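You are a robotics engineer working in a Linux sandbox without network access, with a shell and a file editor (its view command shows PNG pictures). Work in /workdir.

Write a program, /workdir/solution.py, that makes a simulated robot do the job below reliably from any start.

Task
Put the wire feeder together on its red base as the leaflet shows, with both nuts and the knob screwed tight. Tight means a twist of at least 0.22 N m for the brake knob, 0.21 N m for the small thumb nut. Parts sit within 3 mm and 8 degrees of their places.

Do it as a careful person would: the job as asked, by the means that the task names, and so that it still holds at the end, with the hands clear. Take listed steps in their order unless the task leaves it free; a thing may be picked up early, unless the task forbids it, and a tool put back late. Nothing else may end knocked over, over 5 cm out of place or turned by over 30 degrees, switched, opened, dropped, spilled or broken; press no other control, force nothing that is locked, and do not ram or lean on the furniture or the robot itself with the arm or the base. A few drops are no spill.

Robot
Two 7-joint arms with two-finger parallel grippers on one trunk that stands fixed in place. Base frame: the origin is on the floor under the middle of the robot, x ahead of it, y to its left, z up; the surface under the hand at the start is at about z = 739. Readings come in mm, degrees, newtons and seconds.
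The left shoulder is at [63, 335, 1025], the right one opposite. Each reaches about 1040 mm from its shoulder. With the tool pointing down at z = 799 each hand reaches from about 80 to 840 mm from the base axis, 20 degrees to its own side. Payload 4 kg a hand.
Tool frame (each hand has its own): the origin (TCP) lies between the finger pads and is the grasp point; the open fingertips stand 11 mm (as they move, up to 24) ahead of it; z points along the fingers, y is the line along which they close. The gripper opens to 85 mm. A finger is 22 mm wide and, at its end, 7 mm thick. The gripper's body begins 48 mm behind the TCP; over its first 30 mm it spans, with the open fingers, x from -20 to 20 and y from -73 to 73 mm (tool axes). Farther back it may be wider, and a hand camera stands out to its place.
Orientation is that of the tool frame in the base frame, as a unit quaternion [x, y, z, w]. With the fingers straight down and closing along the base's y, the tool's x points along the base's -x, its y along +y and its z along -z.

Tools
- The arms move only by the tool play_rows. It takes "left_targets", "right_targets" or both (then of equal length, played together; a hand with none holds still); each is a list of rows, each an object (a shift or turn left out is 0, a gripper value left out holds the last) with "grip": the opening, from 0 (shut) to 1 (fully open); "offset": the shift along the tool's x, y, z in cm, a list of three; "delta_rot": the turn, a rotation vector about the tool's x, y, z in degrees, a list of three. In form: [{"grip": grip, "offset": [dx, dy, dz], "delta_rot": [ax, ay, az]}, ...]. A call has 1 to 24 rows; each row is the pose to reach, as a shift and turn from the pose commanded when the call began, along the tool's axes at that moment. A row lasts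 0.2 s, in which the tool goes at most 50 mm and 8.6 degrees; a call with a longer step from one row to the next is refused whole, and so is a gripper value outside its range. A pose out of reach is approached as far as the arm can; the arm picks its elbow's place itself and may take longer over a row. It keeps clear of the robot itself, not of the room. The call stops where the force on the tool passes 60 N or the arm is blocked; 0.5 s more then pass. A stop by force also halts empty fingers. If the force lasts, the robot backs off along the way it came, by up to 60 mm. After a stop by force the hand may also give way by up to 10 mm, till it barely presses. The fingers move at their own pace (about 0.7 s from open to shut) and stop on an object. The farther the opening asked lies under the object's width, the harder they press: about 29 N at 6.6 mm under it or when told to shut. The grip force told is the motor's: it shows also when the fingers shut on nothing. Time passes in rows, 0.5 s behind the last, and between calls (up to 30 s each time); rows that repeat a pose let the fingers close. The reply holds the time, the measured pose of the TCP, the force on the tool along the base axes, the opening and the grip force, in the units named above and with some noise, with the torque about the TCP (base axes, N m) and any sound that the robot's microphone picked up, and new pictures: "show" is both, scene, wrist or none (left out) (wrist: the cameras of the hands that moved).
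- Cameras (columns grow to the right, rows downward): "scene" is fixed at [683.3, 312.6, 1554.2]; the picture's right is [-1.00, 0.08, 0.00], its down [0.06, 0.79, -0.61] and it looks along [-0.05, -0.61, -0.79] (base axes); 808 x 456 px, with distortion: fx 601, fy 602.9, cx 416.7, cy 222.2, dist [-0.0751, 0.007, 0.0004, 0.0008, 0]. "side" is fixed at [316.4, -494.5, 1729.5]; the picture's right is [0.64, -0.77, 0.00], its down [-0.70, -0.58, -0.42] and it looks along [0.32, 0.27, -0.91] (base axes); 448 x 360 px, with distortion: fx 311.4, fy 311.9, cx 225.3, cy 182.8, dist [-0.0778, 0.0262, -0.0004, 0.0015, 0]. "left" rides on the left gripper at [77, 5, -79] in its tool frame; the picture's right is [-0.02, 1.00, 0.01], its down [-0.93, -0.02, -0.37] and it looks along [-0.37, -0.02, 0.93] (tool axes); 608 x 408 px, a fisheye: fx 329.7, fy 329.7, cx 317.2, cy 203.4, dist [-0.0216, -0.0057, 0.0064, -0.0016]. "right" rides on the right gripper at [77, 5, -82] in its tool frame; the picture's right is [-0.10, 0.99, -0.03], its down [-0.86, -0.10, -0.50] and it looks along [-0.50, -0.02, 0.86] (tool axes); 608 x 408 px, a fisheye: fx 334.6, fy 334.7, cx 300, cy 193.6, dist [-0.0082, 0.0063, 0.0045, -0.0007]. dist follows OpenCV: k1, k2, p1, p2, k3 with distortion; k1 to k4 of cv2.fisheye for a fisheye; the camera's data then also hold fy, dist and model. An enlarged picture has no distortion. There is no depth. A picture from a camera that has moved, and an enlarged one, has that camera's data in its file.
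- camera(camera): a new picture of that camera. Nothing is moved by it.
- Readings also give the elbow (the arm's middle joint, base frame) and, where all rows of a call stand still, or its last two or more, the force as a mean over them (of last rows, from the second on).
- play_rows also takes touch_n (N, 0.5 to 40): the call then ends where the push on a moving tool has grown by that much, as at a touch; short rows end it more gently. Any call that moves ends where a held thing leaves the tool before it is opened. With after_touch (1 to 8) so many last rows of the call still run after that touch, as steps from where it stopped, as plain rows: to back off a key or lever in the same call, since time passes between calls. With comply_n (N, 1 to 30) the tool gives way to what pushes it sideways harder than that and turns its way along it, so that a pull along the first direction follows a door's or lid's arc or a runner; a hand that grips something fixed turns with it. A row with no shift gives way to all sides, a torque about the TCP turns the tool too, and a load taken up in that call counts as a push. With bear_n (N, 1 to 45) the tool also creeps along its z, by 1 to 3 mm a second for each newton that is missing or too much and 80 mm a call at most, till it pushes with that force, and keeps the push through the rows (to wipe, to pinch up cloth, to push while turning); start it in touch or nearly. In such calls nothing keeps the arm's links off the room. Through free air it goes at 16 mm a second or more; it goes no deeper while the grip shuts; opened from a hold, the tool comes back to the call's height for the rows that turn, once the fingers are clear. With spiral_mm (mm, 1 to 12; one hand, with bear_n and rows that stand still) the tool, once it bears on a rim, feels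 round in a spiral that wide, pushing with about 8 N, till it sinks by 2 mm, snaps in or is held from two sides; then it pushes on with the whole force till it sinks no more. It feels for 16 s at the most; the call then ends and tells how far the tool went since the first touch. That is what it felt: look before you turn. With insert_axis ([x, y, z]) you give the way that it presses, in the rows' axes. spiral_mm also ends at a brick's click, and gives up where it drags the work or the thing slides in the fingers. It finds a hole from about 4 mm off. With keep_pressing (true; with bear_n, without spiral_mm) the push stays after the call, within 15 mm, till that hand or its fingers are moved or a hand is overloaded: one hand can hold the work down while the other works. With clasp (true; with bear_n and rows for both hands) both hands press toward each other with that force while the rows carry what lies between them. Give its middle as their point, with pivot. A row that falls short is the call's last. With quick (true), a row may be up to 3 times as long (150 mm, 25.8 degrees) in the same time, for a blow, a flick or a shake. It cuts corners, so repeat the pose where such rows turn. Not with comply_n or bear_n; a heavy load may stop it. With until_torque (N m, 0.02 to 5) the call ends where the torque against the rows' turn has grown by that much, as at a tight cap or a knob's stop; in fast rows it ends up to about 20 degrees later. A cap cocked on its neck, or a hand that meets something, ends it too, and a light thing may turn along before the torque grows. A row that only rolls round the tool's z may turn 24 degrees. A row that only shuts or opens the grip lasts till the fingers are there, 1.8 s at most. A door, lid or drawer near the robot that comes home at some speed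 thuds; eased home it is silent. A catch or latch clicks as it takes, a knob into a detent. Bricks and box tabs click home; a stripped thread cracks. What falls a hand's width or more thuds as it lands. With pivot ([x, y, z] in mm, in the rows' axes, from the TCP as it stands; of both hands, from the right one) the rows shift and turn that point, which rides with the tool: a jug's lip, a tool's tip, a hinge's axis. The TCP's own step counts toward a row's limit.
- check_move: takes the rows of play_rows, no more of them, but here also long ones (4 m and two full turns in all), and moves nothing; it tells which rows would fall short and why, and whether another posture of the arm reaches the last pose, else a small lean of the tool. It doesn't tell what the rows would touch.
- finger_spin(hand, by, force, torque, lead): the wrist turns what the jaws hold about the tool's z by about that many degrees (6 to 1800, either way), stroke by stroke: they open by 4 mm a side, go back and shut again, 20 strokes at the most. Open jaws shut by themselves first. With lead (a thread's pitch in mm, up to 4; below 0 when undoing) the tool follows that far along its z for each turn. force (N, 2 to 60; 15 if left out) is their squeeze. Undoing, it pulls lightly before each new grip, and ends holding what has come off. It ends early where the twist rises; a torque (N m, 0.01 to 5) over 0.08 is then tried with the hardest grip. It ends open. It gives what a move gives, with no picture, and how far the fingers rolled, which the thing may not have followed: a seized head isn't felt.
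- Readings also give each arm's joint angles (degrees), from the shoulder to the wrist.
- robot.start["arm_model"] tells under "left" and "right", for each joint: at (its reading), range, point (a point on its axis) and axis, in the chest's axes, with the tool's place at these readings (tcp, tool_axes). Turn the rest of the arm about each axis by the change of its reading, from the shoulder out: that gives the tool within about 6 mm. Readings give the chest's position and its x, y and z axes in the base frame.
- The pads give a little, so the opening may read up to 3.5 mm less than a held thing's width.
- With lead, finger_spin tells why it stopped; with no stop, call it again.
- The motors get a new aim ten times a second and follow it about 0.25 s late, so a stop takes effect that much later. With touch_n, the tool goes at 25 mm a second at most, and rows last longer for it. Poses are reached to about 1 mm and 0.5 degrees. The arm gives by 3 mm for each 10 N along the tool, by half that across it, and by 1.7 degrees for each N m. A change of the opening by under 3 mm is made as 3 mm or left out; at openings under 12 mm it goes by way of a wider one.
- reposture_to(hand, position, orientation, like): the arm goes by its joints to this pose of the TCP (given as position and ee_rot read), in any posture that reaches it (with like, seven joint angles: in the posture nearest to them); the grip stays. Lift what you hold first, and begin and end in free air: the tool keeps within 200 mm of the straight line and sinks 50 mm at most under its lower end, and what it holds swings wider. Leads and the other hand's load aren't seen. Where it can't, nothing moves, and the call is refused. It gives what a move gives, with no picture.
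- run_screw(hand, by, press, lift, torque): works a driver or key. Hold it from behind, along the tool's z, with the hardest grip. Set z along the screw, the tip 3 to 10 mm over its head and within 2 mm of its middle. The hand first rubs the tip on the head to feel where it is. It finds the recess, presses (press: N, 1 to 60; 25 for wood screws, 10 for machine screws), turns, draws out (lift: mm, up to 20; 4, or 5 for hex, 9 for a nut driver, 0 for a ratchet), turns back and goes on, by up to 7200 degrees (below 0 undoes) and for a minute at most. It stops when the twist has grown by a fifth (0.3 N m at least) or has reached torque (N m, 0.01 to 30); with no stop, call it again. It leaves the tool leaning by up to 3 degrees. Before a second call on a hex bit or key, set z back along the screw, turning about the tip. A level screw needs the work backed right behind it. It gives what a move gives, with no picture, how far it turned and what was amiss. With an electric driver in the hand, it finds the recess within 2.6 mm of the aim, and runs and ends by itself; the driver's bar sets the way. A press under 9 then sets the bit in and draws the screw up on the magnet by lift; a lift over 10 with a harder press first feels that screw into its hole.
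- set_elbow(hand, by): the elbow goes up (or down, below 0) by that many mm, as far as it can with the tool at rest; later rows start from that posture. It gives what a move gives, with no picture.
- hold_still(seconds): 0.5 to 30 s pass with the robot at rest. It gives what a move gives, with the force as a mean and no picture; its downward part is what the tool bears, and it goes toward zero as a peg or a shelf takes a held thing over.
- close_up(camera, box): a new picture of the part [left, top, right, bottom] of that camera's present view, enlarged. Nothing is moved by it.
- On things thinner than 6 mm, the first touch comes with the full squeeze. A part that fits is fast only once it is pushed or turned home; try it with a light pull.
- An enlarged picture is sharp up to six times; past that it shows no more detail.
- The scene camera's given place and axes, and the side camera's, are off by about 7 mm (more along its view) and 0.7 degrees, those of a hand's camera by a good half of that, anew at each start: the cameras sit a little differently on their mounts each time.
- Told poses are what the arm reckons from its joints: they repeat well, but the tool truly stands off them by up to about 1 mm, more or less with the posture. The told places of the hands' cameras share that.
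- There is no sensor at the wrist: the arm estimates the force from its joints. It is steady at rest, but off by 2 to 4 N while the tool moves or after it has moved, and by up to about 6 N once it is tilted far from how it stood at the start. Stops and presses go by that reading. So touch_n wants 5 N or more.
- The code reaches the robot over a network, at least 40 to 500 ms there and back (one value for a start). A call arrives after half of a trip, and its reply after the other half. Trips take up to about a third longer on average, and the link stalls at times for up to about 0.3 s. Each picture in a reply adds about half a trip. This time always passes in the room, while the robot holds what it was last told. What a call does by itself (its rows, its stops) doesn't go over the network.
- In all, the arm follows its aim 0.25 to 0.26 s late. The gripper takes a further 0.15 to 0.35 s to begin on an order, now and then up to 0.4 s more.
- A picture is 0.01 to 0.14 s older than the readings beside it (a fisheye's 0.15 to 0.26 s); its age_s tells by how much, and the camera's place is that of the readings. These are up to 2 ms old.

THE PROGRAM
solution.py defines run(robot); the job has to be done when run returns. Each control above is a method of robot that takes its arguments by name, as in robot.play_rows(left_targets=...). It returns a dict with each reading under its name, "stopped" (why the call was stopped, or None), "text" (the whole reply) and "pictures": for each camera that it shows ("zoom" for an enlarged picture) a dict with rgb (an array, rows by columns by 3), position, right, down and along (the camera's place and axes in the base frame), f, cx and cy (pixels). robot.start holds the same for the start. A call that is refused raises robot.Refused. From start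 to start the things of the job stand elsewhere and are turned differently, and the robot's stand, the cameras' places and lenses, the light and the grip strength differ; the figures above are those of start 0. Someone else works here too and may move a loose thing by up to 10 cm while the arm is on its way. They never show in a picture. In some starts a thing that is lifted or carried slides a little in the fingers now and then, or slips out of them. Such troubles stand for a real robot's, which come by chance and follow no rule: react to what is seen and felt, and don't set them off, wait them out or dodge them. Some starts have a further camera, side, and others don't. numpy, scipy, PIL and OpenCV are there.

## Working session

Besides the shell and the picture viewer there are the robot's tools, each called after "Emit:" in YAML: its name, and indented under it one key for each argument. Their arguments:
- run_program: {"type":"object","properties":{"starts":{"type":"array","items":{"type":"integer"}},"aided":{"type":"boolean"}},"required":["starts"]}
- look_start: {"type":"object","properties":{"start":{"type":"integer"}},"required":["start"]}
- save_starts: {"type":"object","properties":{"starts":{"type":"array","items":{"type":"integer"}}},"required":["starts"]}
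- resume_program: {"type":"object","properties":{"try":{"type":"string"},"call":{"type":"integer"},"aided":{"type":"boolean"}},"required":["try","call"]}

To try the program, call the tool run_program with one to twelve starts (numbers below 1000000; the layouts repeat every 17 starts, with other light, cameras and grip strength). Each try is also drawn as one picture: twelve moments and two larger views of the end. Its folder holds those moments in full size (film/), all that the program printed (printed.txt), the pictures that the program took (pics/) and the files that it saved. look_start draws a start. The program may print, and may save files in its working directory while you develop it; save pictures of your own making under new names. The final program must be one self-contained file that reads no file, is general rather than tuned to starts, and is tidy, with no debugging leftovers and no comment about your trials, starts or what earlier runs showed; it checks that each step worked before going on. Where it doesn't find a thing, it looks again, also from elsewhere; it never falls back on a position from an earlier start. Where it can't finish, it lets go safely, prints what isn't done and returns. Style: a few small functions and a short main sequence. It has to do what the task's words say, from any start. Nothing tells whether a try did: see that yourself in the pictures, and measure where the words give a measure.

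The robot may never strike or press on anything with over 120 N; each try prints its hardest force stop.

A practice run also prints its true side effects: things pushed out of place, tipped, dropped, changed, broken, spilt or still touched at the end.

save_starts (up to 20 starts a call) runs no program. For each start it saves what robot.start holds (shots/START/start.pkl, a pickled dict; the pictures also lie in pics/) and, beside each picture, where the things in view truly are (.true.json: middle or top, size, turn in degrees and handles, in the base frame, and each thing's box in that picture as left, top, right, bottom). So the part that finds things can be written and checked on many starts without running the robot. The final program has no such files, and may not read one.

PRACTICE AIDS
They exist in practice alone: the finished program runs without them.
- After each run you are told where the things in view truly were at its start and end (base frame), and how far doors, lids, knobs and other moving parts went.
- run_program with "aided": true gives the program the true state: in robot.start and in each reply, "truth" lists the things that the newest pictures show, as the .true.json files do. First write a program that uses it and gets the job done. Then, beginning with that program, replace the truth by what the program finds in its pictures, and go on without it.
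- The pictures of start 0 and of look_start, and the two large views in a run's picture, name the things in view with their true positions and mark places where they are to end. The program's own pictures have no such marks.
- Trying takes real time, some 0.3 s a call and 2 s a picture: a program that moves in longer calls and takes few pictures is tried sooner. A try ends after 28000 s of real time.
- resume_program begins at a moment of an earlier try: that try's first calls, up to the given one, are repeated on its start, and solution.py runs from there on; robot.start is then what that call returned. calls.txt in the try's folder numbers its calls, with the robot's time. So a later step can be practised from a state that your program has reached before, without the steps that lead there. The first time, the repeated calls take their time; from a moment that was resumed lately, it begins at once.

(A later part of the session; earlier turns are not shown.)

```bash
cd /workdir && cat src/70_parts.py src/80_bench.py
```

```text
# ---------------------------------------------------------------- finding the parts

def edge_directions(shade):
    """The doubled direction of the edges as a vector, of length near 1 on the crest of a clear edge."""
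    gx, gy = (cv2.Sobel(shade, cv2.CV_32F, *order, scale=1 / 8) for order in ((1, 0), (0, 1)))
    power = gx * gx + gy * gy
    return np.array([gx * gx - gy * gy, 2 * gx * gy]) / (cv2.dilate(power, np.ones((5, 5))) + 0.022 ** 2)


def stencil(part, level, slant, cell):
    """The edge directions of a part's outline and holes, cast at a slant onto a level."""
    reach, total = int(1.1 * norm(part.kind.half) * (1 + 2 * norm(slant)) / cell) + 3, 0
    weights = [1.0] + [0.35] * (len(part.outlines) - 1)
    for weight, (solid, _) in zip(weights, part.outlines):
        points, image = moved(part.T, solid) - (*part.T[:2, 3], level), np.zeros((8 * reach + 4,) * 2, np.float32)
        corners = 4 * ((points[:, :2] + slant * points[:, 2:]) / cell + reach) + 2
        cv2.fillConvexPoly(image, cv2.convexHull(corners.astype(np.int32)), 1.0)
        edges = edge_directions(cv2.resize(image, None, fx=0.25, fy=0.25, interpolation=cv2.INTER_AREA))
        total = total + weight / sum(weights) * edges / norm(edges, axis=0).sum()
    return total


def hues(views, points):
    """The warmth, greenness and brightness at these points against the table's, as logarithms."""
    shown = [view for view in views if view.shows(view.pixels(points)).mean() > 0.5] or views
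    red, green, blue = np.log(np.median([view.tones(points) for view in shown], 0)).T
    return np.c_[red - blue, green - (red + blue) / 2, np.max([red, green, blue], 0).clip(max=0.4)]


def colour_likeness(views, part):
    """Near 1 if the colour is right and no leaves grow from the thing, as from a hub of the other kit."""
    face = moved(part.T, 0.72 * part.kind.points)
    face[:, 2] = part.top if part.way_up else part.T[2, 3]
    miss = (np.median(hues(views, face), 0) - part.kind.colour) / (0.25 + 0.35 * abs(part.kind.colour[0]), 0.3, 0.6)
    leaves = hues(views, part.T[:3, 3] + lathe((24, 0)))[:, 1] > 0.4
    return math.exp(-(miss ** 4).sum()) * (not (leaves & np.roll(leaves, 24)).any())


def matches(views, sample, reach, cell):
    """Scored sightings of the sample's shape within `reach` of it, on the same face and level; the best first."""
    kind, lying, size = sample.kind, sample.T, (int(2 * reach / cell),) * 2
    grid = np.array([[cell, 0, lying[0, 3] - reach], [0, cell, lying[1, 3] - reach], [0, 0, 1]])
    level = lying[2, 3] if kind.round and not sample.way_up else sample.top - 0.5
    edges, count = 0, 0
    for view in views:
        H = view.from_plane(level) @ grid
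        shown = warped(view.clear, H, size)
        edges, count = edges + shown * edge_directions(warped(view.shade, H, size, cv2.BORDER_REPLICATE)), count + shown
    edges /= np.maximum(count, min(len(views), 3))
    sight = lying[:3, 3] - views[0].T[:3, 3]
    slant = sight[:2] / -sight[2] * (len(views) == 1)
    turns = np.arange(0, sample.period or 1, math.degrees(2.2 * cell / kind.half.max()))
    poses = [nudged(lying, turn=(0, 0, turn)) for turn in turns]
    best, which = np.zeros(size, np.float32), np.zeros(size, int)
    for number, T in enumerate(poses):
        score = sum(cv2.filter2D(e, -1, s) for e, s in zip(edges, stencil(Part(kind, T), level, slant, cell)))
        which[score > best], best = number, np.maximum(best, score)
    peaks = np.argwhere((best > 0.15) & (best == cv2.dilate(best, np.ones((21, 21)))))
    return [(best[v, u], Part(kind, nudged(poses[which[v, u]], (u * cell - reach, v * cell - reach, 0))))
            for v, u in sorted(peaks, key=lambda peak: -best[tuple(peak)])[:60]]


def refined(view, part, may_lean):
    """How well a close view bears out about this pose, and the part with its place and turn put right."""
    T, support = fit_outlines([view], part.outlines, lambda x: nudged(part.T, (*x[:2], 0), x[2:] * (may_lean, may_lean, 1)),
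                              (2, 2, 9, 9, 3), (16, 10, 6, 4))
    level = nudged(part.T, (T - part.T)[:3, 3], (0, 0, bearing((T @ inv(part.T))[:, 0])))
    return support.mean() + 0.1 * (part.way_up == 1), Part(part.kind, level)


def best_fit(view, guesses, may_lean):
    """The merit and the pose, near one of the guesses, that best explain a close view."""
    found = []
    for guess in guesses:
        size = guess.kind.half.max()
        near = [part for _, part in matches([view], guess, 1.5 * size + 25, max(0.4, size / 50)) if apart(part.T, guess.T) < 14]
        for part, turn in itertools.product([guess] + near[:3], range(0, guess.period or 1, 180)):
            found.append(refined(view, Part(part.kind, nudged(part.T, turn=(0, 0, turn))), may_lean))
    return max(found, key=lambda item: item[0])


def band_up(view, guide):
    """The pose of a wire guide with its z toward the end that has the green band."""
    girth = guide.kind.points[abs(guide.kind.points[:, 2]) < 1]
    facing = girth[np.argsort(norm(moved(guide.T, girth) - view.T[:3, 3], axis=1))[:5]]
    heights = np.outer((1, -1), GREEN_BAND + np.arange(-3, 4)).ravel()
    greenest = max(heights, key=lambda z: np.median(hues([view], moved(guide.T, facing + (0, 0, z)))[:, 1]))
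    return guide.T @ pose(turn=(180 * (greenest < 0), 0, 0))


# ---------------------------------------------------------------- the work bench

DETOURS = [(0, 1100), (110, 1100), (110, 800), (110, 700), (160, 620), (160, 520), (240, 620), (330, 500)]


class Bench:
    """What is known of the base, of the parts and of all that is in the way."""

    def __init__(self, hand):
        self.hand, self.base, self.surveys = hand, None, 0
        self.loose, self.fitted, self.empty_places, self.hold = [], [], [], None

    @property
    def seated(self):
        return [Part(part.kind, self.base @ part.T) for part in self.fitted]

    @property
    def holding(self):
        return self.hold is not None and self.hold.width - 4 < self.hand.width < self.hold.opening - 3

    def off_plate(self, points, margin=0):
        return (abs(moved(inv(self.base), points)[..., :2]) > PLATE[-1, :2] + margin).any(-1)

    def survey(self, wanted, mishaps=()):
        """Looks over the whole table, and notes the base, the loose parts and all else that stands there."""
        self.retire()
        if not self.hold:
            self.hand.grip(FULLY_OPEN)
        self.surveys += 1
        views = scan_table(self.hand, self.surveys - 1)
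        if self.base is None:
            self.base = calibrate(self.hand, find_base(views), views)
            self.table, self.scale = self.base[2, 3], norm(self.base[:3, 0])
            self.front = moved(self.base, PLATE)[:, 0].min()
        else:
            self.base = find_base_again(views, self.base)
        self.loose = self.sightings(views, wanted, mishaps)
        points = relief(views, self.table)
        points = points[self.off_plate(points, 8)]
        for part in self.loose:
            points = points[cKDTree(part.points).query(points)[0] > 12 + 0.15 * part.kind.half.max()]
        self.walls = walls_in(points, self.table, self.base)
        self.others = standing(points[(points[:, :2] @ self.walls[:, :2].T + self.walls[:, 2] > 25).all(1)], self.table)

    def resting(self, kind, face, xy, level):
        part = Part(kind, pose((*xy, level), scale=self.scale) @ face)
        return Part(kind, lifted(part.T, level - part.bottom))

    def candidates(self, views, kind, wanted, mishaps):
        """Scored shapes of a kind. The wanted one is sought on all faces, and near mishaps also on top of things."""
        cell = max(1, kind.half.max() / 30)
        for face in kind.faces if kind is wanted else kind.faces[:1]:
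            yield from matches(views, self.resting(kind, face, (650, -160), self.table), 650, cell)
            for spot, height in itertools.product(mishaps if kind is wanted else (), range(4, 70, 3)):
                yield from matches(views, self.resting(kind, face, spot, self.table + height * self.scale), 180, cell)[:5]

    def sightings(self, views, wanted, mishaps):
        """The likeliest loose parts, of each kind as many as are not yet on the base."""
        missing = {kind: len(kind.places) - sum(part.kind is kind for part in self.fitted) for kind in LEAFLET}
        found, parts = [], []
        for kind in filter(missing.get, LEAFLET):
            for score, part in self.candidates(views, kind, wanted, mishaps):
                score *= colour_likeness(views, part)
                doubts = [apart(part.T, T) < 10 for T in self.empty_places] + [
                    part.way_up < 1, part.bottom > self.table + 2, (apart(part.T, self.base) / 520) ** 6]
                if score > 0.18 and (part.bottom > self.table + 2 or self.off_plate(part.T[:3, 3])):
                    found.append((score * 0.7 ** sum(doubts), part))
        for _, part in sorted(found, key=lambda item: -item[0]):
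            if missing[part.kind] and not any(other.overlaps(part) for other in parts + self.seated):
                missing[part.kind] -= 1
                parts.append(part)
        return parts

    def inspect(self, part):
        """Takes a close look at a loose part and puts its pose right; True if it lay about as expected."""
        kind, view = part.kind, self.hand.look(part.points, 28)
        guesses = [part] + [self.resting(kind, face, part.T[:2, 3], part.bottom) for face in kind.faces]
        merit, seen = best_fit(view, guesses, may_lean=part.bottom > self.table + 2)
        if merit < 0.6:
            self.empty_places.append(part.T)
            raise Setback(f"the {kind.name} is not where it was seen")
        expected = apart(seen.T, part.T) < 6 and abs(seen.way_up) == abs(part.way_up)
        part.T = seen.T if kind.holes else band_up(view, seen)
        self.front = min(self.front, part.T[0, 3])
        return expected

    def check_base(self, seat):
        """Finds the base anew from where the hand is; False if it is not where it was."""
        view = self.hand.look(moved(self.base, (*seat[:2, 3], PLATE_TOP)), 150)
        for part in self.seated + ([Part(self.hold.load.kind, view.tool @ self.hold.load.T)] if self.hold else []):
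            view.hide(part.T, part.kind.points, 1.5)
        base, support = fit_outlines([view], BASE_OUTLINES, lambda x: nudged(self.base, (x[0], x[1], 0), (0, 0, x[2])),
                                     (2, 2, 1), (16, 8, 4, 3))
        if support[0] > 0.6:
            self.base = base
        return support[0] > 0.6

    def obstacles(self, without=None):
        parts = [part.points for part in self.loose + self.seated if part is not without]
        return Obstacles(np.concatenate([self.others, moved(self.base, BASE_POINTS)] + parts), self.walls, self.table)

    def retire(self):
        if self.base is None:
            self.hand.park()
        else:
            self.travel(self.hand.rest)

    def travel(self, goal, opening=0):
        """Takes the hand to about `goal` by the most direct way on which it and its load clear everything."""
        hand, obstacles = self.hand, self.obstacles()
        if opening and abs(opening - hand.width) > 2:
            hand.grip(opening)
        if apart(hand.aim, goal) < 6 and abs(hand.aim - goal)[:3, :3].max() < 0.06:
            return
        shape = np.concatenate([hand_points(round(hand.width))] + ([self.hold.load.points] if self.hold else []))
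        needed = min(obstacles.room(hand.aim, shape), obstacles.room(goal, shape), 10) - 2
        for height, reach in DETOURS:
            way, joints = [hand.aim], hand.joints
            for T in [hand.drawn_back(end, self.table + height, reach) for end in (hand.aim, goal)] + [goal]:
                if np.allclose(T, way[-1]):
                    continue
                leg = hand.route(joints, T, lambda at: obstacles.room(at, shape) > needed)
                if leg is None:
                    break
                way, joints = way + leg, hand.posture(T)
            else:
                for T in way[1:]:
                    hand.swing_to(T)
                return
        raise Setback("there is no free way for the hand")
```

```bash
cd /workdir && cat src/90_planning.py src/92_handling.py src/99_main.py
```

```text
# ---------------------------------------------------------------- choosing a grip

HOVER = 50.0
TILTS = (0, 10, -10, 20, -20, 28, 35, -35, 42, 48, -42, 55, 60, 64)


@dataclass
class Hold:
    """A way to take a part. `load` is the part in the tool's frame once the fingers are shut."""
    T: np.ndarray
    tilt: float
    opening: float
    width: float
    load: Part

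    def tool(self, part_pose):
        return part_pose @ inv(self.load.T)

    def leaves_room(self, part, obstacles):
        """Whether the shutting fingers keep the part off its neighbours."""
        before, after = (obstacles.distances(points, 5).min() for points in (part.points, moved(self.T, self.load.points)))
        return after > before - 0.5


def room_at(hand, obstacles, T, opening):
    """The free space for the hand as it comes straight down to T."""
    ends = T, lifted(T, HOVER)
    if any(hand.posture(end) is None for end in ends):
        return -math.inf
    return min(obstacles.room(end, hand_points(round(opening))) for end in ends)


def grips(hand, part, tilts, makeshift):
    """All grips on a part with what speaks against each, the plainest first.

    Only a makeshift grip is higher than usual or off the middle, or shoves or turns the part as it shuts.
    """
    kind, tall, outward = part.kind, part.top - part.bottom, hand.outward(part.T[:, 3])
    heights = [tall / 2] if part.way_up < 1 else {max(kind.toe, 3), max(kind.toe, tall - 7, 3)} if makeshift else [kind.toe]
    disc = kind.round and part.way_up
    if disc:
        headings = outward + np.arange(-135, 136, 5)
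    else:
        headings = bearing(part.T[:, 0 if part.way_up else 2]) + np.arange(0, 360, 90 if part.way_up else 180)
    offsets = (0, -45, 45) if makeshift and kind.half[0] > 60 else [0]
    shoves = (0, -10, 10) if makeshift and disc else [0]
    skews = range(-24, 25, 8) if makeshift and not disc else [0]
    options = np.array(list(itertools.product(headings, tilts, heights, offsets, shoves, skews, (14, 8))))
    flaws = abs(wrapped(options - (outward, 0, 0, 0, 0, 0, 14))) / (60, 15, 8, 30, 5, 8, 2.5)
    return sorted(zip(flaws.sum(1) + flaws[:, 0] * flaws[:, 1], options.tolist()))


def hold_by(part, heading, tilt, height, offset, shove, skew, play):
    points = part.points
    square = tool_pose((*moved(part.T, (offset, 0, 0))[:2], part.bottom + height), heading)
    shut, shoved = (square @ pose((0, shove, 0), (0, 0, turn)) for turn in (skew, skew / 2))
    between, width = moved(inv(shut), points), np.ptp(points @ square[:3, 1])
    corner = np.sign(tilt) * max(0, 11 - (height - 1.5) / max(abs(math.sin(math.radians(tilt))), 1e-6))
    lean = pose(turn=(0, tilt, 0)) @ pose((corner, 0, -fingertip(width)))
    opening = 2 * abs(between[abs(between[:, 0]) < 14, 1]).max() + play
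    return Hold(shut @ lean, tilt, opening, width, Part(part.kind, inv(shut @ lean) @ shoved @ inv(square) @ part.T))


def holds(hand, obstacles, part, tilts, makeshift=False):
    """The ways to grip a part, the best first."""
    found = []
    for flaws, grip in grips(hand, part, tilts, makeshift):
        while found and found[-1][0] >= AMPLE - flaws:
            yield found.pop()[1]
        hold = hold_by(part, *grip)
        room = room_at(hand, obstacles, hold.T, hold.opening) if hold.opening <= FULLY_OPEN else 0
        if room >= SCANT and hold.leaves_room(part, obstacles):
            found = sorted(found + [(room - flaws, hold)], key=lambda item: item[0])
    yield from (hold for _, hold in reversed(found))


def over_base(bench, kind):
    """How far over its seat a part clears everything on the base."""
    return (82 - kind.seat) * bench.scale


def seating(bench, hold, seat):
    """Of the turns in which the part fits its seat, the best for the hand; None if it can manage none."""
    hand, kind, obstacles, found = bench.hand, hold.load.kind, bench.obstacles(), []
    turns = (0,) if kind.holes else (0, 180)
    if kind.round:
        turns = bearing(bench.base[:, 0]) - bearing(hold.tool(bench.base @ seat)[:, 0]) + np.arange(0, 360, 15)
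    for turn in turns:
        T = hold.tool(bench.base @ seat @ pose(turn=(0, 0, turn)))
        if hand.posture(T) is not None and hand.posture(lifted(T, over_base(bench, kind))) is not None:
            room, roll = obstacles.room(T, hand_points(round(hold.width + 4))), hand.posture(T)[6]
            found.append((-abs(roll - STROKE / 3) if kind.pitch else min(room, 6) - abs(roll) / 120, turn))
    return seat @ pose(turn=(0, 0, max(found)[1])) if found else None


def direct_hold(bench, obstacles, part, seat):
    upright = holds(bench.hand, obstacles, part, [0]) if part.way_up == 1 else []
    return next((hold for hold in itertools.islice(upright, 8) if seating(bench, hold, seat) is not None), None)


def free_spots(bench, obstacles, hold):
    """A few roomy places on the table for a held part, well within reach and not far out of its way."""
    spots = block(np.arange(max(bench.front, 400), 750, 10), np.arange(-650, 200, 10), [bench.table + 10])
    spots = spots[abs(norm(spots[:, :2] - bench.hand.shoulder[:2], axis=1) - 560) < 120]
    spots = spots[bench.off_plate(spots)]
    detour = norm(spots - hold.T[:3, 3], axis=1) + norm(spots - bench.base[:3, 3], axis=1)
    room = obstacles.distances(spots, hold.load.kind.half.max() + 55) - 0.05 * detour
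    for _ in range(10):
        best = spots[room.argmax()]
        room[norm(spots - best, axis=1) < 60] = -math.inf
        yield best[:2]


def set_downs(bench, obstacles, hold, tilt):
    """Poses in which a held part can be set down with the tool at this tilt."""
    shape = np.concatenate([hold.load.points, finger_blocks(hold.width)[0] + (0, 0, 1)])
    for turn, spot in itertools.product((0, -20, 20, -45, 45, -80, 80, -120, 120), free_spots(bench, obstacles, hold)):
        T = tool_pose((0, 0, 0), bench.hand.outward(spot) + turn, tilt)
        T = nudged(T, (*(spot - (T @ hold.load.T)[:2, 3]), bench.table + 0.3 - moved(T, shape)[:, 2].min()))
        placed = Part(hold.load.kind, T @ hold.load.T)
        if room_at(bench.hand, obstacles, T, hold.opening) > 8 and obstacles.distances(placed.points, 30).min() > 20:
            yield placed


def turn_over(bench, obstacles, part):
    """A hold, and a pose to set the part down in, that turn it a quarter toward upright; None if there are none."""
    for hold in holds(bench.hand, obstacles, part, (55, 48, -35, -42)) if part.way_up < 1 else ():
        tilt = hold.tilt - math.copysign(90, hold.tilt)
        if round((tool_pose((0, 0, 0), 0, tilt) @ hold.load.T)[2, 2]) > part.way_up:
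            for placed in set_downs(bench, obstacles, hold, tilt):
                return hold, placed
    return None


def next_move(bench, part, seat):
    """How to take the part, and where to set it down for a better grip (None if it can go straight to its seat)."""
    obstacles = bench.obstacles(without=part)
    if hold := direct_hold(bench, obstacles, part, seat):
        return hold, None
    if move := turn_over(bench, obstacles, part):
        return move
    for hold in itertools.islice(holds(bench.hand, obstacles, part, TILTS, makeshift=True), 6):
        for placed in set_downs(bench, obstacles, hold, hold.tilt):
            if direct_hold(bench, obstacles, placed, seat) or turn_over(bench, obstacles, placed):
                return hold, placed
    bench.empty_places.append(part.T)
    raise Setback(f"the hand cannot get at the {part.kind.name}")


# ---------------------------------------------------------------- handling the parts

STROKE = 180


def check_grip(bench):
    if not bench.holding:
        raise Setback(f"the {bench.hold.load.kind.name} is not in the fingers")


def check_load(bench):
    """Sees how far the part has slid in the fingers, and that it is still held straight."""
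    hand, load = bench.hand, bench.hold.load
    view = hand.look(moved(hand.aim, load.points), 14)
    check_grip(bench)
    T, support = fit_outlines([view], Part(load.kind, view.tool @ load.T).outlines,
                              lambda x: view.tool @ nudged(load.T, (0, *x)), (0.3, 3), (32, 16, 8, 5))
    if support.mean() > 0.6:
        load.T = inv(view.tool) @ T
    if support.mean() <= 0.6 or load.top < fingertip(hand.width) - 1.5:
        raise Setback(f"the {load.kind.name} lies badly in the fingers")


def take(bench, part, hold):
    hand = bench.hand
    hand.glide_to(lifted(hold.T, part.top - part.bottom + 5), step=5, touch_n=12)
    if not hand.stopped:
        hand.glide_to(hold.T, step=4, rest=1, touch_n=12)
    if apart(hand.T, hold.T) > 2.5:
        raise Setback(f"the fingers met something over the {part.kind.name}")
    hand.grip(0)
    bench.loose.remove(part)
    bench.hold = hold
    check_grip(bench)
    hand.glide_to(lifted(hold.T, HOVER if part.bottom < bench.table + 2 else 1.5 * HOVER), step=5, touch_n=12)
    check_grip(bench)
    if hand.stopped:
        hand.glide_to(hold.T, step=4, touch_n=12)
        let_go(bench, 7, HOVER)
        raise Setback(f"the {part.kind.name} is caught on something")


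def let_go(bench, play, rise):
    bench.hand.grip(bench.hand.width + play)
    bench.hold = None
    bench.hand.glide_to(lifted(bench.hand.aim, rise), step=12)


def set_down(bench, placed):
    T = bench.hold.tool(placed.T)
    bench.travel(lifted(T, HOVER))
    check_grip(bench)
    bench.hand.glide_to(lifted(T, 8), step=5, touch_n=12)
    bench.hand.glide_to(T, step=2, rest=1, touch_n=8)
    let_go(bench, 10, HOVER)
    placed.T = lifted(placed.T, bench.table - placed.bottom)
    bench.loose.append(placed)


def fetch(bench, part, seat):
    """Gets the part into the hand so that it can go on its seat, by way of the table if need be."""
    settled = False
    for _ in range(14):
        hold, stopover = next_move(bench, part, seat)
        bench.travel(lifted(hold.T, HOVER), hold.opening)
        if not settled:
            settled = bench.inspect(part)
            continue
        take(bench, part, hold)
        if stopover is None:
            return
        set_down(bench, stopover)
        part, settled = stopover, False
    raise Setback(f"no good grip on the {part.kind.name}")


def hover_over(bench, seat):
    """Brings the held part over its seat, and returns the tool's pose for the seat itself."""
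    for _ in range(2):
        place = seating(bench, bench.hold, seat)
        if place is None:
            raise Setback("the seat is out of reach")
        bench.travel(lifted(bench.hold.tool(bench.base @ place), over_base(bench, bench.hold.load.kind)))
        check_grip(bench)
        if bench.check_base(seat):
            check_load(bench)
            return bench.hold.tool(bench.base @ place)
        bench.survey(None)
    raise Setback("the base is not where it was seen")


def put_on(bench, seat):
    """Lowers the held part to its seat, or to the start of its thread; returns the tool's height for the seat."""
    hand, kind = bench.hand, bench.hold.load.kind
    for _ in range(2):
        T = hover_over(bench, seat)
        home = T[2, 3]
        hand.glide_to(lifted(T, (kind.mouth - kind.seat) * bench.scale + 4), step=8, rest=4)
        for _ in range(4):
            hand.level_to(home, step=1.5, rest=2, touch_n=7)
            check_grip(bench)
            if hand.T[2, 3] < home + kind.thread * bench.scale + 2.5:
                return home
            if not hand.feel_for_hole():
                break
        hand.level_to(home + over_base(bench, kind), step=5)
    raise Setback(f"the {kind.name} does not go on")


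def rolling(angle, rows, sink=0.0):
    return [{"offset": [0, 0, round(sink * k / rows / 10, 2)], "delta_rot": [0, 0, round(angle * k / rows, 1)]}
            for k in range(1, rows + 1)]


def regrip(bench, heading, z):
    """Opens the fingers, rolls back to the heading at height z, and shuts them with the hardest grip."""
    hand = bench.hand
    back = rolling(wrapped(bearing(hand.aim[:, 0]) - heading + 90) - 90, 10, hand.aim[2, 3] - z)
    hand.play([{"grip": (bench.hold.width + 8) / FULLY_OPEN}] + back + [{**back[-1], "grip": 0}])
    check_grip(bench)


def screw_down(bench, home):
    """Runs a nut or knob down its thread and tightens it; True once it has met the asked twist again and again."""
    hand, kind, firm = bench.hand, bench.hold.load.kind, 0
    heading, lead = bearing(hand.aim[:, 0]), kind.pitch * STROKE / 360
    for z in np.arange(hand.T[2, 3] - lead, home - 2 * lead, -lead).clip(min=home):
        hand.play(rolling(STROKE, 9, hand.aim[2, 3] - z))
        regrip(bench, heading, z)
    for _ in range(24):
        hand.play(rolling(STROKE - 20, 20), until_torque=kind.twist)
        firm += hand.stopped is not None
        regrip(bench, heading, home)
        hand.play(rolling(20, 20))
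        if firm == 6:
            return True
        regrip(bench, heading, home)
    return False


def sits(bench, kind, seat):
    """Whether a part that was let go is seen down on its seat."""
    bench.check_base(seat)
    part = Part(kind, bench.base @ seat)
    view = bench.hand.look(part.points, 18)
    T, support = fit_outlines([view], part.outlines, lambda x: lifted(part.T, x[0]), (3,), (24, 12, 6))
    return support.max() + colour_likeness([view], part) > 0.8 and T[2, 3] < part.T[2, 3] + 4.5


def fit_part(bench, kind, place):
    """Puts one part on the base; False if it was screwed on but can't be shown to be home and tight."""
    parts = [part for part in bench.loose if part.kind is kind]
    if not parts:
        raise Setback(f"no {kind.name} is in sight")
    seat = pose((*place, kind.seat + kind.half[2]))
    fetch(bench, min(parts, key=lambda part: norm(part.T[:3, 3] - bench.hand.shoulder) - 100 * part.bottom), seat)
    home = put_on(bench, seat)
    tight = not kind.pitch or screw_down(bench, home)
    let_go(bench, 7, over_base(bench, kind))
    seated = sits(bench, kind, seat)
    if not seated and not kind.pitch:
        raise Setback(f"the {kind.name} is not seen on its seat")
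    bench.fitted.append(Part(kind, seat))
    return tight and seated


# ---------------------------------------------------------------- the job

ATTEMPTS = 8

def free_hand(bench):
    """Draws the hand up after a setback; what it still holds is set down on the table."""
    hand = bench.hand
    if not bench.holding:
        bench.hold = None
    hand.level_to(max(hand.aim[2, 3], TABLE_GUESS + 120), step=5, touch_n=15)
    if bench.hold:
        placed = next(set_downs(bench, bench.obstacles(), bench.hold, bench.hold.tilt), None)
        if placed is None:
            raise Setback("there is no room to set it down")
        set_down(bench, placed)


def persist(bench, kind, place):
    """One step of the leaflet, begun anew with a fresh look after each setback."""
    mishaps = set()
    for _ in range(ATTEMPTS):
        try:
            if mishaps or bench.base is None:
                free_hand(bench)
                bench.survey(kind, mishaps)
            return fit_part(bench, kind, place)
        except Setback as setback:
            print(f"Setback: {setback}.")
            mishaps.add(tuple(bench.hand.T[:2, 3].round(-2)))
    raise Setback(f"the {kind.name} could not be fitted")


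def withdraw(bench):
    hand = bench.hand
    with contextlib.suppress(Setback):
        free_hand(bench)
    if bench.holding:
        hand.level_to(TABLE_GUESS, step=5, touch_n=8)
        let_go(bench, 10, 2 * HOVER)
    with contextlib.suppress(Setback):
        bench.retire()


def run(robot):
    bench = Bench(Hand(robot, "right"))
    not_done = [(kind, place) for kind in LEAFLET for place in kind.places]
    try:
        Hand(robot, "left").park()
        for step in list(not_done):
            if persist(bench, *step):
                not_done.remove(step)
    except Setback as setback:
        print(f"Giving up: {setback}.")
    withdraw(bench)
    print("Not done: " + ", ".join(kind.name for kind, _ in not_done) if not_done else "The feeder is put together and tight.")
```

```bash
cd /workdir && cat dev/build.sh dev/dbg.py dev/mess.py dev/ed.py dev/resume.py dev/lg.py; cat /tmp/cfg.py
```

```text
#!/bin/sh
# usage: build.sh [extra files appended after src]
cd /workdir; cat src/*.py > dev/sol.py; cat src/*.py "$@" > solution.py


# ================= DEBUG WRAPPERS (development only)
import time as _time, traceback as _tb, pickle as _pk
np.set_printoptions(suppress=True, linewidth=220, precision=2)
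_S = {"n": 0, "t": 0, "log": None, "truth": None, "sup": None}
def _log(*a):
    if _S["log"] is None: _S["log"] = open("log.txt", "w")
    print(f"c{_S['n']} z{len(_LOOKS) - 1}", *" ".join(map(str, a)).replace("[ ", "[").split(" "), file=_S["log"], flush=True) if "Traceback" in str(a) else print(f"c{_S['n']} z{len(_LOOKS) - 1}", " ".join(" ".join(map(str, a)).split()).replace("[ ", "[").replace(" ]", "]"), file=_S["log"], flush=True)
def _rv(T): return Rotation.from_matrix(T[:3, :3] / norm(T[:3, 0])).as_rotvec(degrees=True)
class _Robot:
    def __init__(s, r): s._r = r; s.start = r.start; s.Refused = r.Refused
    def __getattr__(s, name):
        f = getattr(s._r, name)
        def g(**k):
            try: rep = f(**k)
            except s.Refused as e:
                _log("REFUSED", name, str(e)[:300], _S["rep"]["right_joint angles"], np.array(k.get("like", [])), np.array(k.get("position", []))); raise
            _S["n"] += 1; _S["t"] = rep.get("time", _S["t"]); _S["rep"] = {**_S.get("rep", {}), **rep}
            if rep.get("truth"): _S["truth"] = rep["truth"]
            if rep.get("stopped"): _log("   stop:", name, str(rep["stopped"])[:160], np.array(rep["right_position"]), np.array(rep["right_wrist_force"]))
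            for line in rep["text"].splitlines():
                if "sound" in line.lower() or "heard" in line.lower(): _log("   SOUND", line[:160])
            b = _S.get("bench")
            if b is not None and hasattr(b, "walls") and "right_elbow" in rep:
                d = b.walls[0] @ (*rep["right_elbow"][:2], 1)
                if d < _S.get("elbow", 110) - 5: _S["elbow"] = d; _log("   ELBOW near wall", round(d), rep["right_elbow"], rep["right_joint angles"])
            return rep
        return g
def _wrap(owner, name, after=None, before=None):
    f = owner[name] if isinstance(owner, dict) else getattr(owner, name)
    def g(*a, **k):
        pre = before(*a, **k) if before else None
        r = f(*a, **k)
        if after: after(r, pre, *a, **k)
        return r
    owner.__setitem__(name, g) if isinstance(owner, dict) else setattr(owner, name, g)
_G = globals()
_wrap(_G, "fit_outlines", lambda r, p, *a, **k: (_S.__setitem__("sup", r[1]), _S.setdefault("sups", []).append(r[1])))
_wrap(Bench, "__init__", lambda r, p, b, *a: _S.__setitem__("bench", b))
_wrap(Bench, "survey", lambda r, p, b, *a: _log("survey base", b.base[:3, 3], round(bearing(b.base[:, 0]), 2), round(b.scale, 4), "parts",
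      " ".join(f"{q.kind.name.split()[-1]}({q.T[0,3]:.0f},{q.T[1,3]:.0f}){'' if q.way_up == 1 else '!'}{'' if q.bottom < b.table + 2 else f'^{q.bottom - b.table:.0f}'}" for q in sorted(b.loose, key=lambda q: LEAFLET.index(q.kind)))))
def _pre_inspect(b, q): _S["sups"] = []; return q.T.copy()
_wrap(Bench, "inspect", lambda r, p, b, q: _log("  inspect", q.T[:2, 3], "moved", (q.T - p)[:2, 3], "up", q.way_up, "sup", *sorted(_S["sups"], key=lambda s: -s.mean())[:1], r), _pre_inspect)
_wrap(Bench, "check_base", lambda r, p, b, *a: _log("  base d", (b.base - p)[:2, 3], round(bearing(b.base[:, 0]) - bearing(p[:, 0]), 2), "sup", _S["sup"], r), lambda b, *a: b.base.copy())
_wrap(_G, "check_load", lambda r, p, b: _log("  load d", (b.hold.load.T - p)[:3, 3], _rv(b.hold.load.T @ inv(p)), "sup", _S["sup"], "w", round(b.hand.width - b.hold.width, 1), r), lambda b: b.hold.load.T.copy())
_wrap(_G, "take", None, lambda b, q, h: _log("  take tilt", h.tilt, "open", round(h.opening - h.width, 1), "q", b.hand.posture(h.T).round()))
_wrap(_G, "set_down", None, lambda b, q: _log("  set_down", q.T[:3, 3], q.way_up))
_wrap(_G, "put_on", lambda r, p, b, *a: _log("  put_on: over seat", round(b.hand.T[2, 3] - r, 2)))
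_wrap(_G, "regrip", None, lambda b, *a: _log("    stroke", _S["rep"]["right_ft_torque"][2], "z", round(b.hand.T[2, 3], 1), "F", _S["rep"]["right_wrist_force"], "w", b.hand.width, _S["rep"]["right_gripper_force"], "q", b.hand.joints))
_wrap(_G, "screw_down", lambda r, p, *a: _log("  screwed", r, "calls", _S["n"] - p, "grip", _S["rep"]["right_gripper_force"]), lambda *a: _S["n"])
_wrap(_G, "fit_outlines", lambda r, p, *a, **k: _S.__setitem__("fitT", r[0]))
_wrap(_G, "sits", lambda r, p, b, k, seat: _log("  height", np.round(_S["fitT"][2, 3] - (b.base @ seat)[2, 3], 2), "sup", _S["sup"], r))
_wrap(_G, "fit_part", None, lambda b, k, pl: _log(k.name.upper(), pl))
_Sinit = Setback.__init__
Setback.__init__ = lambda s, m: (_log("SETBACK", m, *_S.get("sups", [])[-2:]), _Sinit(s, m))[1]
def _near(p, r=12):
    t = _S["rep"].get("truth") or []; t = t["things"] if isinstance(t, dict) else t
    return [x for x in t if norm(np.array(x["centre"]) - p) < r and x["name"] != "feeder base"]
def _true_load(r, p, b):
    for x in _near(moved(b.hand.T, p[:3, 3]), 15): _log(".true load", moved(inv(b.hand.T), x["centre"]) - p[:3, 3], "tilt", x["tilt"])
_wrap(_G, "check_load", _true_load, lambda b: b.hold.load.T.copy())
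_LOOKS = []
def _glide(r, p, h, T, **k):
    import sys
    _log(".glide", sys._getframe(2).f_code.co_name, "off", (h.T - T)[:3, 3], "rot", _rv(h.T @ inv(T)), "F", _S["rep"]["right_wrist_force"], "q3", h.joints[2])
_wrap(Hand, "glide_to", _glide)
def _save_state(b, k, pl):
    pk = lambda L: [(LEAFLET.index(q.kind), q.T) for q in L]
    d = dict(b.__dict__, loose=pk(b.loose), fitted=pk(b.fitted), hold=None, hand={a: v for a, v in b.hand.__dict__.items() if a != "robot"})
    if b.base is not None: d["others"] = b.others.astype(np.float32); _pk.dump(d, open(f"state{_S['n']}.pkl", "wb"))
_wrap(_G, "fit_part", None, _save_state)
def _note_look(v, p, h, *a):
    import sys
    f = sys._getframe(2); b = _S["bench"]; L = f.f_locals
    pk = lambda q: (LEAFLET.index(q.kind), q.T.copy()) if q is not None else None
    _LOOKS.append(dict(why=f.f_code.co_name, call=_S["n"], width=h.width, correction=h.correction, tint=h.tint, doubt=h.doubt, base=b.base, part=pk(L.get("part")), seat=L.get("seat"),
                       load=pk(b.hold.load) if b.hold else None, fitted=[pk(q) for q in b.fitted], truth=_S["rep"].get("truth")))
_wrap(Hand, "look", _note_look)
_run = run
def run(robot):
    t0 = _time.process_time()
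    _pk.dump(robot.start, open("start.pkl", "wb"))
    try: _run(_Robot(robot))
    except Exception: _log("CRASH", _tb.format_exc()); print(_tb.format_exc()[-900:])
    b = _S.get("bench")
    if b is not None and b.base is not None: _pk.dump((b.base, b.hand.correction), open("cal.pkl", "wb"))
    _pk.dump(_LOOKS, open("looks.pkl", "wb"))
    _log("END cpu", round(_time.process_time() - t0), "fitted", len(b.fitted) if b else None)
    print("fitted", len(b.fitted), "calls", _S["n"], "time", _S["t"])

# ---- development only: lays parts on other faces / lets them fall on the base, to practise the recovery
_fit = fit_part; _messed = set(); _rng = None
def _turn(bench, part, want):
    for _ in range(2):
        ob = bench.obstacles(without=part); move = None
        for hold in holds(bench.hand, ob, part, (55, 48, -35, -42)):
            tilt = hold.tilt - math.copysign(90, hold.tilt)
            if round((tool_pose((0, 0, 0), 0, tilt) @ hold.load.T)[2, 2]) == want:
                placed = next(set_downs(bench, ob, hold, tilt), None)
                if placed: move = hold, placed; break
        if not move: return None
        bench.travel(lifted(hold.T, HOVER), hold.opening)
        if _ == 0: bench.inspect(part)
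    take(bench, part, hold); set_down(bench, placed); return placed
def fit_part(bench, kind, place):
    global _rng
    _rng = _rng or np.random.default_rng(int(bench.base[0, 3] * 1000))
    parts = [p for p in bench.loose if p.kind is kind]
    if (kind, place) not in _messed and parts:
        _messed.add((kind, place)); part = min(parts, key=lambda p: norm(p.T[:3, 3] - bench.hand.shoulder))
        if _rng.random() < _P / len(kind.places) ** 0.7:
            how = _rng.choice([h for h in _HOW if h == "base" or (h == "side" and len(kind.faces) > 1) or (h == "over" and (kind.collar or not kind.holes))] or [None])
            if how: _log("MESS", how)
            if how == "base":
                seat = pose((*place, kind.seat + kind.half[2])); fetch(bench, part, seat)
                xy = _rng.uniform((-130, -52), (130, 52)); _log("MESS at", xy)
                T = lifted(bench.hold.tool(bench.base @ seating(bench, bench.hold, seat)), over_base(bench, kind))
                bench.travel(nudged(T, bench.base[:3, :2] @ (xy - place))); bench.hand.grip(85); bench.hold = None; raise Setback("mess")
            elif how:
                part = _turn(bench, part, 0)
                if part and how == "over": _turn(bench, part, -1)
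                raise Setback("mess")
    return _fit(bench, kind, place)
def edit(p,*pairs):
    p='/workdir/'+p; s=open(p).read()
    for a,b in pairs:
        if isinstance(a,tuple):
            i=s.index(a[0]); j=s.index(a[1],i) if a[1] else len(s); s=s[:i]+b+s[j:]
        else:
            assert s.count(a)==1,(p,a,s.count(a)); s=s.replace(a,b)
    open(p,'w').write(s)
# resume.py RUN CALL [n parts] [extra files] -> solution.py that goes on from the saved state
import sys,glob,pickle,base64,zlib,subprocess,numpy as np
d=glob.glob('/workdir/runs/'+sys.argv[1])[0]; S=pickle.load(open(f'{d}/state{sys.argv[2]}.pkl','rb'))
S['hand']['lens']=dict(S['hand']['lens'],rgb=np.zeros_like(S['hand']['lens']['rgb']))
open('/tmp/res.py','w').write(f'''
import base64, zlib
_STATE = _pk.loads(zlib.decompress(base64.b64decode("{base64.b64encode(zlib.compress(pickle.dumps(S))).decode()}")))
def _restore(robot):
    _S["n"] = {sys.argv[2]}
    hand = Hand.__new__(Hand); hand.__dict__.update(_STATE.pop("hand")); hand.robot = robot
    b = Bench(hand); b.__dict__.update(_STATE)
    b.loose, b.fitted = ([Part(LEAFLET[i], T) for i, T in L] for L in (b.loose, b.fitted))
    return b
def _run(robot):
    b = _restore(robot)
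    for kind, place in [(k, p) for k in LEAFLET for p in k.places][len(b.fitted):][:{sys.argv[3] if len(sys.argv)>3 else 99}]:
        print(persist(b, kind, place))
    withdraw(b)
''')
subprocess.run(['/workdir/dev/build.sh','dev/dbg.py','/tmp/res.py']+sys.argv[4:])
# notable lines of logs
import sys,glob,re
num=lambda s:[float(x) for x in re.findall(r'-?\d+\.?\d*',s)]
for d in sorted(sum((glob.glob('/workdir/runs/'+a) for a in sys.argv[1:]),[]),key=lambda d:(d.split('_start')[0],int(d.split('start')[1]))):
    print('==',d.split('/')[-1]); head=''
    for l in open(d+'/log.txt'):
        l=l.rstrip(); w=l.split(' ',2)[-1]; B=[num(x) for x in re.findall(r'\[([^\]]*)\]',w)]
        if re.match(r'[A-Z ]+ \(',w): head=w.split(' (')[0].split()[-1]; continue
        ok=False
        if w.startswith('inspect'): ok='up 1' in w and w.endswith('True') and max(sum(b)/len(b) for b in B[2:])>0.66
        if w.startswith('take'): ok=abs(num(w)[0])<45
        if w.startswith('base d'): ok=max(map(abs,B[0]))<1.6 and B[1][0]>0.7
        if w.startswith('load d'): ok=max(map(abs,B[0]+B[1]))<1.5 and B[2][0]>0.55
        if w.startswith('height'): ok=abs(num(w)[0])<2.2 and max(B[-1])>0.55
        if w.startswith('put_on'): ok=abs(num(w)[0])<1 or head in('NUT','KNOB')
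        if w.startswith(('stroke','set_down','survey','.')): ok=True
        if w.startswith('stop') and head in('NUT','KNOB') and ('changed by as much' in w or 'torque grew' in w or 'sank' in w): ok=True
        if not re.match(r'c\d+ z',l): ok=not re.match(r'\w*(Error|Refused|Stop)',l)
        if not ok: print(' ',head,l.replace('the force on the tool changed by as much as was asked; the commanded pose now lies on the row\'s line, as far along as the tool g','TOUCH').replace('play_rows stopped in ','').replace(' (right hand)','').replace('; the commanded pose is now the measured one','').replace('it sank and bears again, or is held from two sides','SANK')[:150])
_P=0.9; _HOW=["side","side","over"]
```

```bash
cd /workdir && cat dev/off.py dev/t_ov.py dev/t_sc.py dev/t_cal.py dev/t_cb.py dev/t_plan.py dev/both.sh; ls runs | tr '\n' ' '; du -sh runs; df -h . | tail -1
```

```text
import sys,glob,json,pickle,time; sys.path.insert(0,'/workdir/dev')
from sol import *; from mont import mont; from truth import truth
from PIL import Image
np.set_printoptions(suppress=True,linewidth=220,precision=2)
def pic(f):
    c=json.load(open(f[:-4]+'.json')); c['rgb']=np.array(Image.open(f).convert('RGB')); return c
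class Fake:
    def __init__(s,n): s.start=pickle.load(open(f'/workdir/shots/{n}/start.pkl','rb'))
def bgr(a): return np.clip(a,0,255).astype(np.uint8)[...,::-1].copy()
def draw(v,T,solids,im=None,col=(255,255,0)):
    im=bgr(v.rgb*(0.6+0.4*v.clear[...,None])) if im is None else im
    for s in solids:
        for p in v.pixels(moved(T,v.outline(T,s)[0])): cv2.circle(im,(int(p[0]+.5),int(p[1]+.5)),1,col,-1)
    return im
def small(im,k): return cv2.resize(im,None,fx=k,fy=k,interpolation=cv2.INTER_AREA)
class Run:
    def __init__(s,d):
        s.d=d; s.start=pickle.load(open(d+'/start.pkl','rb')); s.hand=Hand(s,'right'); s.files=sorted(glob.glob(d+'/pics/*zoom*.png'))
    def views(s,a=0,b=None): return [View(s.hand,pic(f)) for f in s.files[a:b]]
def rv(T): return Rotation.from_matrix(T[:3,:3]/norm(T[:3,0])).as_rotvec(degrees=True)
def load(s):
    r=Run(f'/workdir/data/{s}'); V=r.views(); base,r.hand.correction=pickle.load(open(r.d+'/cal.pkl','rb')); r.hand.doubt=0.7
    t=np.median([v.rgb[::8,::8] for v in V[14:19]],(0,1,2)); r.hand.tint=t/t.max()
    return r.hand,base,V
import sol,os
def bench_of(s,fresh=False):
    hand,base,V=load(s); b=Bench(hand); f=f'/workdir/data/bench{s}.pkl'
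    if fresh or not os.path.exists(f):
        sol.scan_table=lambda *a:V[:14]; sol.find_base=lambda *a:0; sol.calibrate=lambda *a:base
        hand.park=lambda:0; hand.grip=lambda w:0
        b.survey(LEAFLET[0]); d=dict(b.__dict__); d.pop('hand'); d['loose']=[(LEAFLET.index(p.kind),p.T) for p in b.loose]; pickle.dump(d,open(f,'wb'))
    b.__dict__.update(pickle.load(open(f,'rb'))); b.loose=[Part(LEAFLET[i],T) for i,T in b.loose]
    return b
def looks(d,why=None):
    r=Run(d); L=pickle.load(open(d+'/looks.pkl','rb')); out=[]
    files=sorted(r.files,key=lambda f:int(os.path.basename(f).split('_')[0]))
    for i,(l,f) in enumerate(zip(L,files)):
        if why is None or l['why']==why or (not isinstance(why,str) and i in why):
            h=Hand(r,'right'); h.width,h.correction,h.tint,h.doubt=l['width'],l['correction'],l['tint'],l['doubt']
            mk=lambda q:Part(LEAFLET[q[0]],q[1].copy()) if q else None
            l=dict(l,i=i,view=View(h,pic(f)),hand=h,part=mk(l['part']),load=mk(l['load']),fitted=[mk(q) for q in l['fitted']],file=f); yield l
# overlays: t_ov.py cols scale RUN:idx,idx ...   (scale<0: no overlay)
import sys; sys.path.insert(0,'/workdir/dev')
from off import *
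ims=[]; k=float(sys.argv[2])
for a in sys.argv[3:]:
  r,ix=a.split(':'); r=r.replace('s','_start')
  for l in looks('/workdir/runs/'+r,list(map(int,ix.split(',')))):
    v=l['view']; im=bgr(v.rgb*(0.7+0.3*v.clear[...,None]))
    if k>0:
        if l['load']: draw(v,v.tool@l['load'].T,l['load'].kind.solids_in_view[1],im,(255,0,255))
        if l['part']: draw(v,l['part'].T,[s for s,_ in l['part'].outlines],im,(0,0,255) if l['why']=='inspect' else (0,255,0))
        if l['base'] is not None: draw(v,l['base'],[s for s,_ in BASE_OUTLINES],im,(255,255,0))
    im=small(im,abs(k)*608/max(im.shape)); cv2.putText(im,f"{a.split(':')[0]}:{l['i']} {l['why'][:10]}",(2,12),0,0.4,(0,255,255),1); ims.append(im)
cv2.imwrite('/workdir/view/a.png',mont(ims,int(sys.argv[1])))
import sys; sys.path.insert(0,'/workdir/dev')
from off import *
for d in sorted(sum((glob.glob('/workdir/runs/'+a) for a in sys.argv[1:]),[])):
    L=pickle.load(open(d+'/looks.pkl','rb')); n=max(i for i,l in enumerate(L[:25]) if l['why']=='calibrate')+1
    LL=list(looks(d,range(n+1))); hand=LL[-1]['hand']; V=[l['view'] for l in LL if l['why']=='scan_table']
    for v in V: v.hand=hand
    b=Bench(hand); b.base=LL[-1]['base']; b.table,b.scale=b.base[2,3],norm(b.base[:3,0]); P=b.sightings(V,None,()); o=[]
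    for k in LEAFLET:
        C=[(s*colour_likeness(V,p),p) for s,p in b.candidates(V,k,None,())]; C=[(s*0.7**((apart(p.T,b.base)/520)**6),p) for s,p in C if b.off_plate(p.T[:3,3])]
        t=min(max(s for s,p in C if apart(p.T,q.T)<1) for q in P if q.kind is k); g=max([0]+[s for s,p in C if not any(q.overlaps(p) for q in P)])
        o.append(f'{k.name.split()[-1][:4]} {t*100:.0f}/{g*100:.0f}')
    print(d[14:],*o,flush=True)
import sys; sys.path.insert(0,'/workdir/dev')
from off import *
PINS2=[(-2.7+20*i,-11.5 if i%2 else 11.5) for i in range(5)]; P2=[(-14.7,-22),(89.3,-22)]
TIPS=[lathe((2.1,32.35),at=a) for a in PINS2]+[lathe((2,53.4),at=a) for a in P2]+[lathe((3,72.6),at=(-94.65,0))]
SH=[lathe((6.05,33.35),at=a) for a in P2]
NEW=[(PLATE,1)]+[(s,-1) for s in SOCKET_WALLS]+[(s,0) for s in SH+TIPS]
for d in sorted(sum((glob.glob('/workdir/runs/'+a) for a in sys.argv[1:]),[])):
    L=pickle.load(open(d+'/looks.pkl','rb')); n=max(i for i,l in enumerate(L[:25]) if l['why']=='calibrate')+1
    LL=list(looks(d,range(n+1))); base=LL[-1]['base']; C=LL[-1]['correction']; V=[l['view'] for l in LL[:-1]]; hand=V[0].hand
    for v in V: v.hand=hand
    def place(x):
        hand.correction=C@pose(x[5:8],x[8:]); return nudged(base,x[:3],(0,0,x[3]),1+x[4])
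    b,sup=fit_outlines(V,NEW,place,(10,10,10,5,.05,5,5,5,1,1,1),(4,3,3))
    D=hand.mount@hand.correction@inv(hand.mount@C)
    print(d[14:],'z',base[2,3].round(1),'base d',(b-base)[:3,3],'scale',round(norm(base[:3,0]),4),round(norm(b[:3,0]),4),'at tcp',D[:3,3],rv(D),'sup',sup.mean().round(2))
    if len(sys.argv)==2:
      for v in V[-5:]:
        T,sup=fit_outlines([v],NEW,lambda x:nudged(b,x[:3],x[3:]),(3,3,3,2,2,2),(4,3,3)); print('    ',(T-b)[:3,3]@v.tool[:3,:3],rv(T@inv(b))@v.tool[:3,:3],sup.mean().round(2))
import sys; sys.path.insert(0,'/workdir/dev')
from off import *
PINS2=[(-2.7+20*i,-11.5 if i%2 else 11.5) for i in range(5)]; P2=[(-14.7,-22),(89.3,-22)]
TIPS=[lathe((2.1,32.35),at=a) for a in PINS2]+[lathe((2,53.4),at=a) for a in P2]+[lathe((3,72.6),at=(-94.65,0))]
SH=[lathe((6.05,33.35),at=a) for a in P2]
NEW=[(PLATE,1)]+[(s,-1) for s in SOCKET_WALLS]+[(s,0) for s in SH+TIPS]
for d in sorted(sum((glob.glob('/workdir/runs/'+a) for a in sys.argv[1:]),[])):
    L=pickle.load(open(d+'/looks.pkl','rb')); ix=[i for i,l in enumerate(L) if l['why']=='check_base' and len(l['fitted'])<8]; R=[];Q=[]
    for l in looks(d,ix):
        v,b=l['view'],l['base']
        T,sup=fit_outlines([v],NEW,lambda x:nudged(b,x[:3],x[3:]),(3,3,3,2,2,2),(6,4,3,3)); R.append([*(T-b)[:3,3]@v.tool[:3,:3],*rv(T@inv(b))@v.tool[:3,:3]])
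        T,sup=fit_outlines([v],NEW,lambda x:nudged(b,x[:3],(0,0,x[3])),(3,3,3,2),(6,4,3,3)); Q.append((T-b)[:3,3]@v.tool[:3,:3])
    ix=[i for i,l in enumerate(L) if l['why']=='check_load' and l['load'][0] in(1,5,6,7)]; P=[]
    for l in looks(d,ix):
        v,p=l['view'],l['load']
        T,sup=fit_outlines([v],Part(p.kind,v.tool@p.T).outlines,lambda x:v.tool@nudged(p.T,x),(3,3,3),(32,16,8,5)); P.append((inv(v.tool)@T-p.T)[:3,3])
    ix=[i for i,l in enumerate(L) if l['why']=='inspect' and l['part'][0] in(1,5,6,7)]; I=[]
    for l in looks(d,ix):
        v,p=l['view'],l['part']
        T,sup=fit_outlines([v],p.outlines,lambda x:nudged(p.T,x),(3,3,3),(16,10,6,4))
        if sup.mean()>.7: I.append((T-p.T)[:3,3]@v.tool[:3,:3])
    print(d[14:],'6dof',np.median(R,0),'4dof',np.median(Q,0),'load',np.median(P,0),'insp',np.median(I,0))
import sys; sys.path.insert(0,'/workdir/dev')
from off import *
cv2.setNumThreads(1)
ALL=pickle.load(open('/workdir/data/all.pkl','rb'))
def tilt_of(T): return round(math.degrees(math.asin(T[2,0])))
for s in map(int,sys.argv[2:]):
    t=time.process_time(); b=bench_of(s,sys.argv[1]=='f'); h=b.hand; out=[f'{time.process_time()-t:.0f}s']; t=time.process_time()
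    def sw(T): h.aim=h.T=T; h.joints=h.posture(T); sw.n+=1
    h.swing_to=sw; h.grip=lambda w:setattr(h,'width',w); sw.n=0; sw(h.rest)
    for k in LEAFLET:
        P=[p for p in b.loose if p.kind is k]
        if len(P)!=len(k.places) or any(norm(ALL[s][k.name]-p.T[:2,3],axis=1).min()>4 for p in P): out.append(f'WRONG {k.name} {[p.T[:2,3] for p in P]}')
        for place in k.places:
            seat=pose((*place,k.seat+k.half[2])); p=min([p for p in b.loose if p.kind is k],key=lambda p:norm(p.T[:2,3]-h.shoulder[:2]))
            try:
                while 1:
                    hold,placed=next_move(b,p,seat); T=hold.T; b.hold=None; b.travel(lifted(T,HOVER),hold.opening); room=b.obstacles(p).room(T,hand_points(round(hold.opening)))
                    if abs(hold.tilt)>40 or room<9 or hold.opening-hold.width<10: out.append(f'{k.name[-5:]}({p.T[0,3]:.0f},{p.T[1,3]:.0f})t{tilt_of(T)} l{math.degrees(T[2,1]):.0f} r{room:.0f}'+(' SLIDE' if hold.width==0 else ' narrow' if hold.opening-hold.width<10 else ''))
                    b.loose.remove(p); h.width=hold.width; b.hold=hold
                    if not placed: break
                    b.travel(lifted(hold.tool(placed.T),HOVER)); p=placed; b.loose.append(p)
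                st=seating(b,hold,seat); b.travel(lifted(hold.tool(b.base@st),over_base(b,k)))
            except Setback as e:
                out.append(f'FAIL {k.name}({p.T[0,3]:.0f},{p.T[1,3]:.0f}) {str(e)[:16]}')
                if p in b.loose: b.loose.remove(p)
            b.fitted.append(Part(k,seat))
    print(s,sw.n,f'{time.process_time()-t:.0f}s',' | '.join(out),flush=True)
#!/bin/sh
export OMP_NUM_THREADS=1 OPENBLAS_NUM_THREADS=1
(python3 "$@" 0 1 2 3 4 5 6 7 & python3 "$@" 8 9 10 11 12 13 14 15 16; wait) 2>&1 | sort -n -s -k1,1
005_start1 005_start13 005_start3 005_start7 006_start0 007_start0 008_start0 009_start0 010_start0 011_start0 012_start0 014_start0 014_start1 014_start2 014_start3 014_start4 014_start5 014_start6 014_start7 014_start8 015_start10 015_start11 015_start12 015_start13 015_start14 015_start15 015_start16 015_start9 016_start0 017_start0 018_start0 018_start1 018_start2 018_start3 019_start1 019_start10 019_start13 019_start14 019_start3 019_start4 019_start5 019_start7 020_start10 020_start13 020_start21 020_start22 020_start23 020_start24 020_start25 020_start3 021_start25 022_start25 023_start25 024_start25 025_start25 025_start26 025_start28 026_start29 026_start32 026_start33 026_start34 026_start43 026_start45 027_start43 028_start43 029_start34 3.1G	runs
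/dev/vda        252G  4.7G   77G   6% /
```

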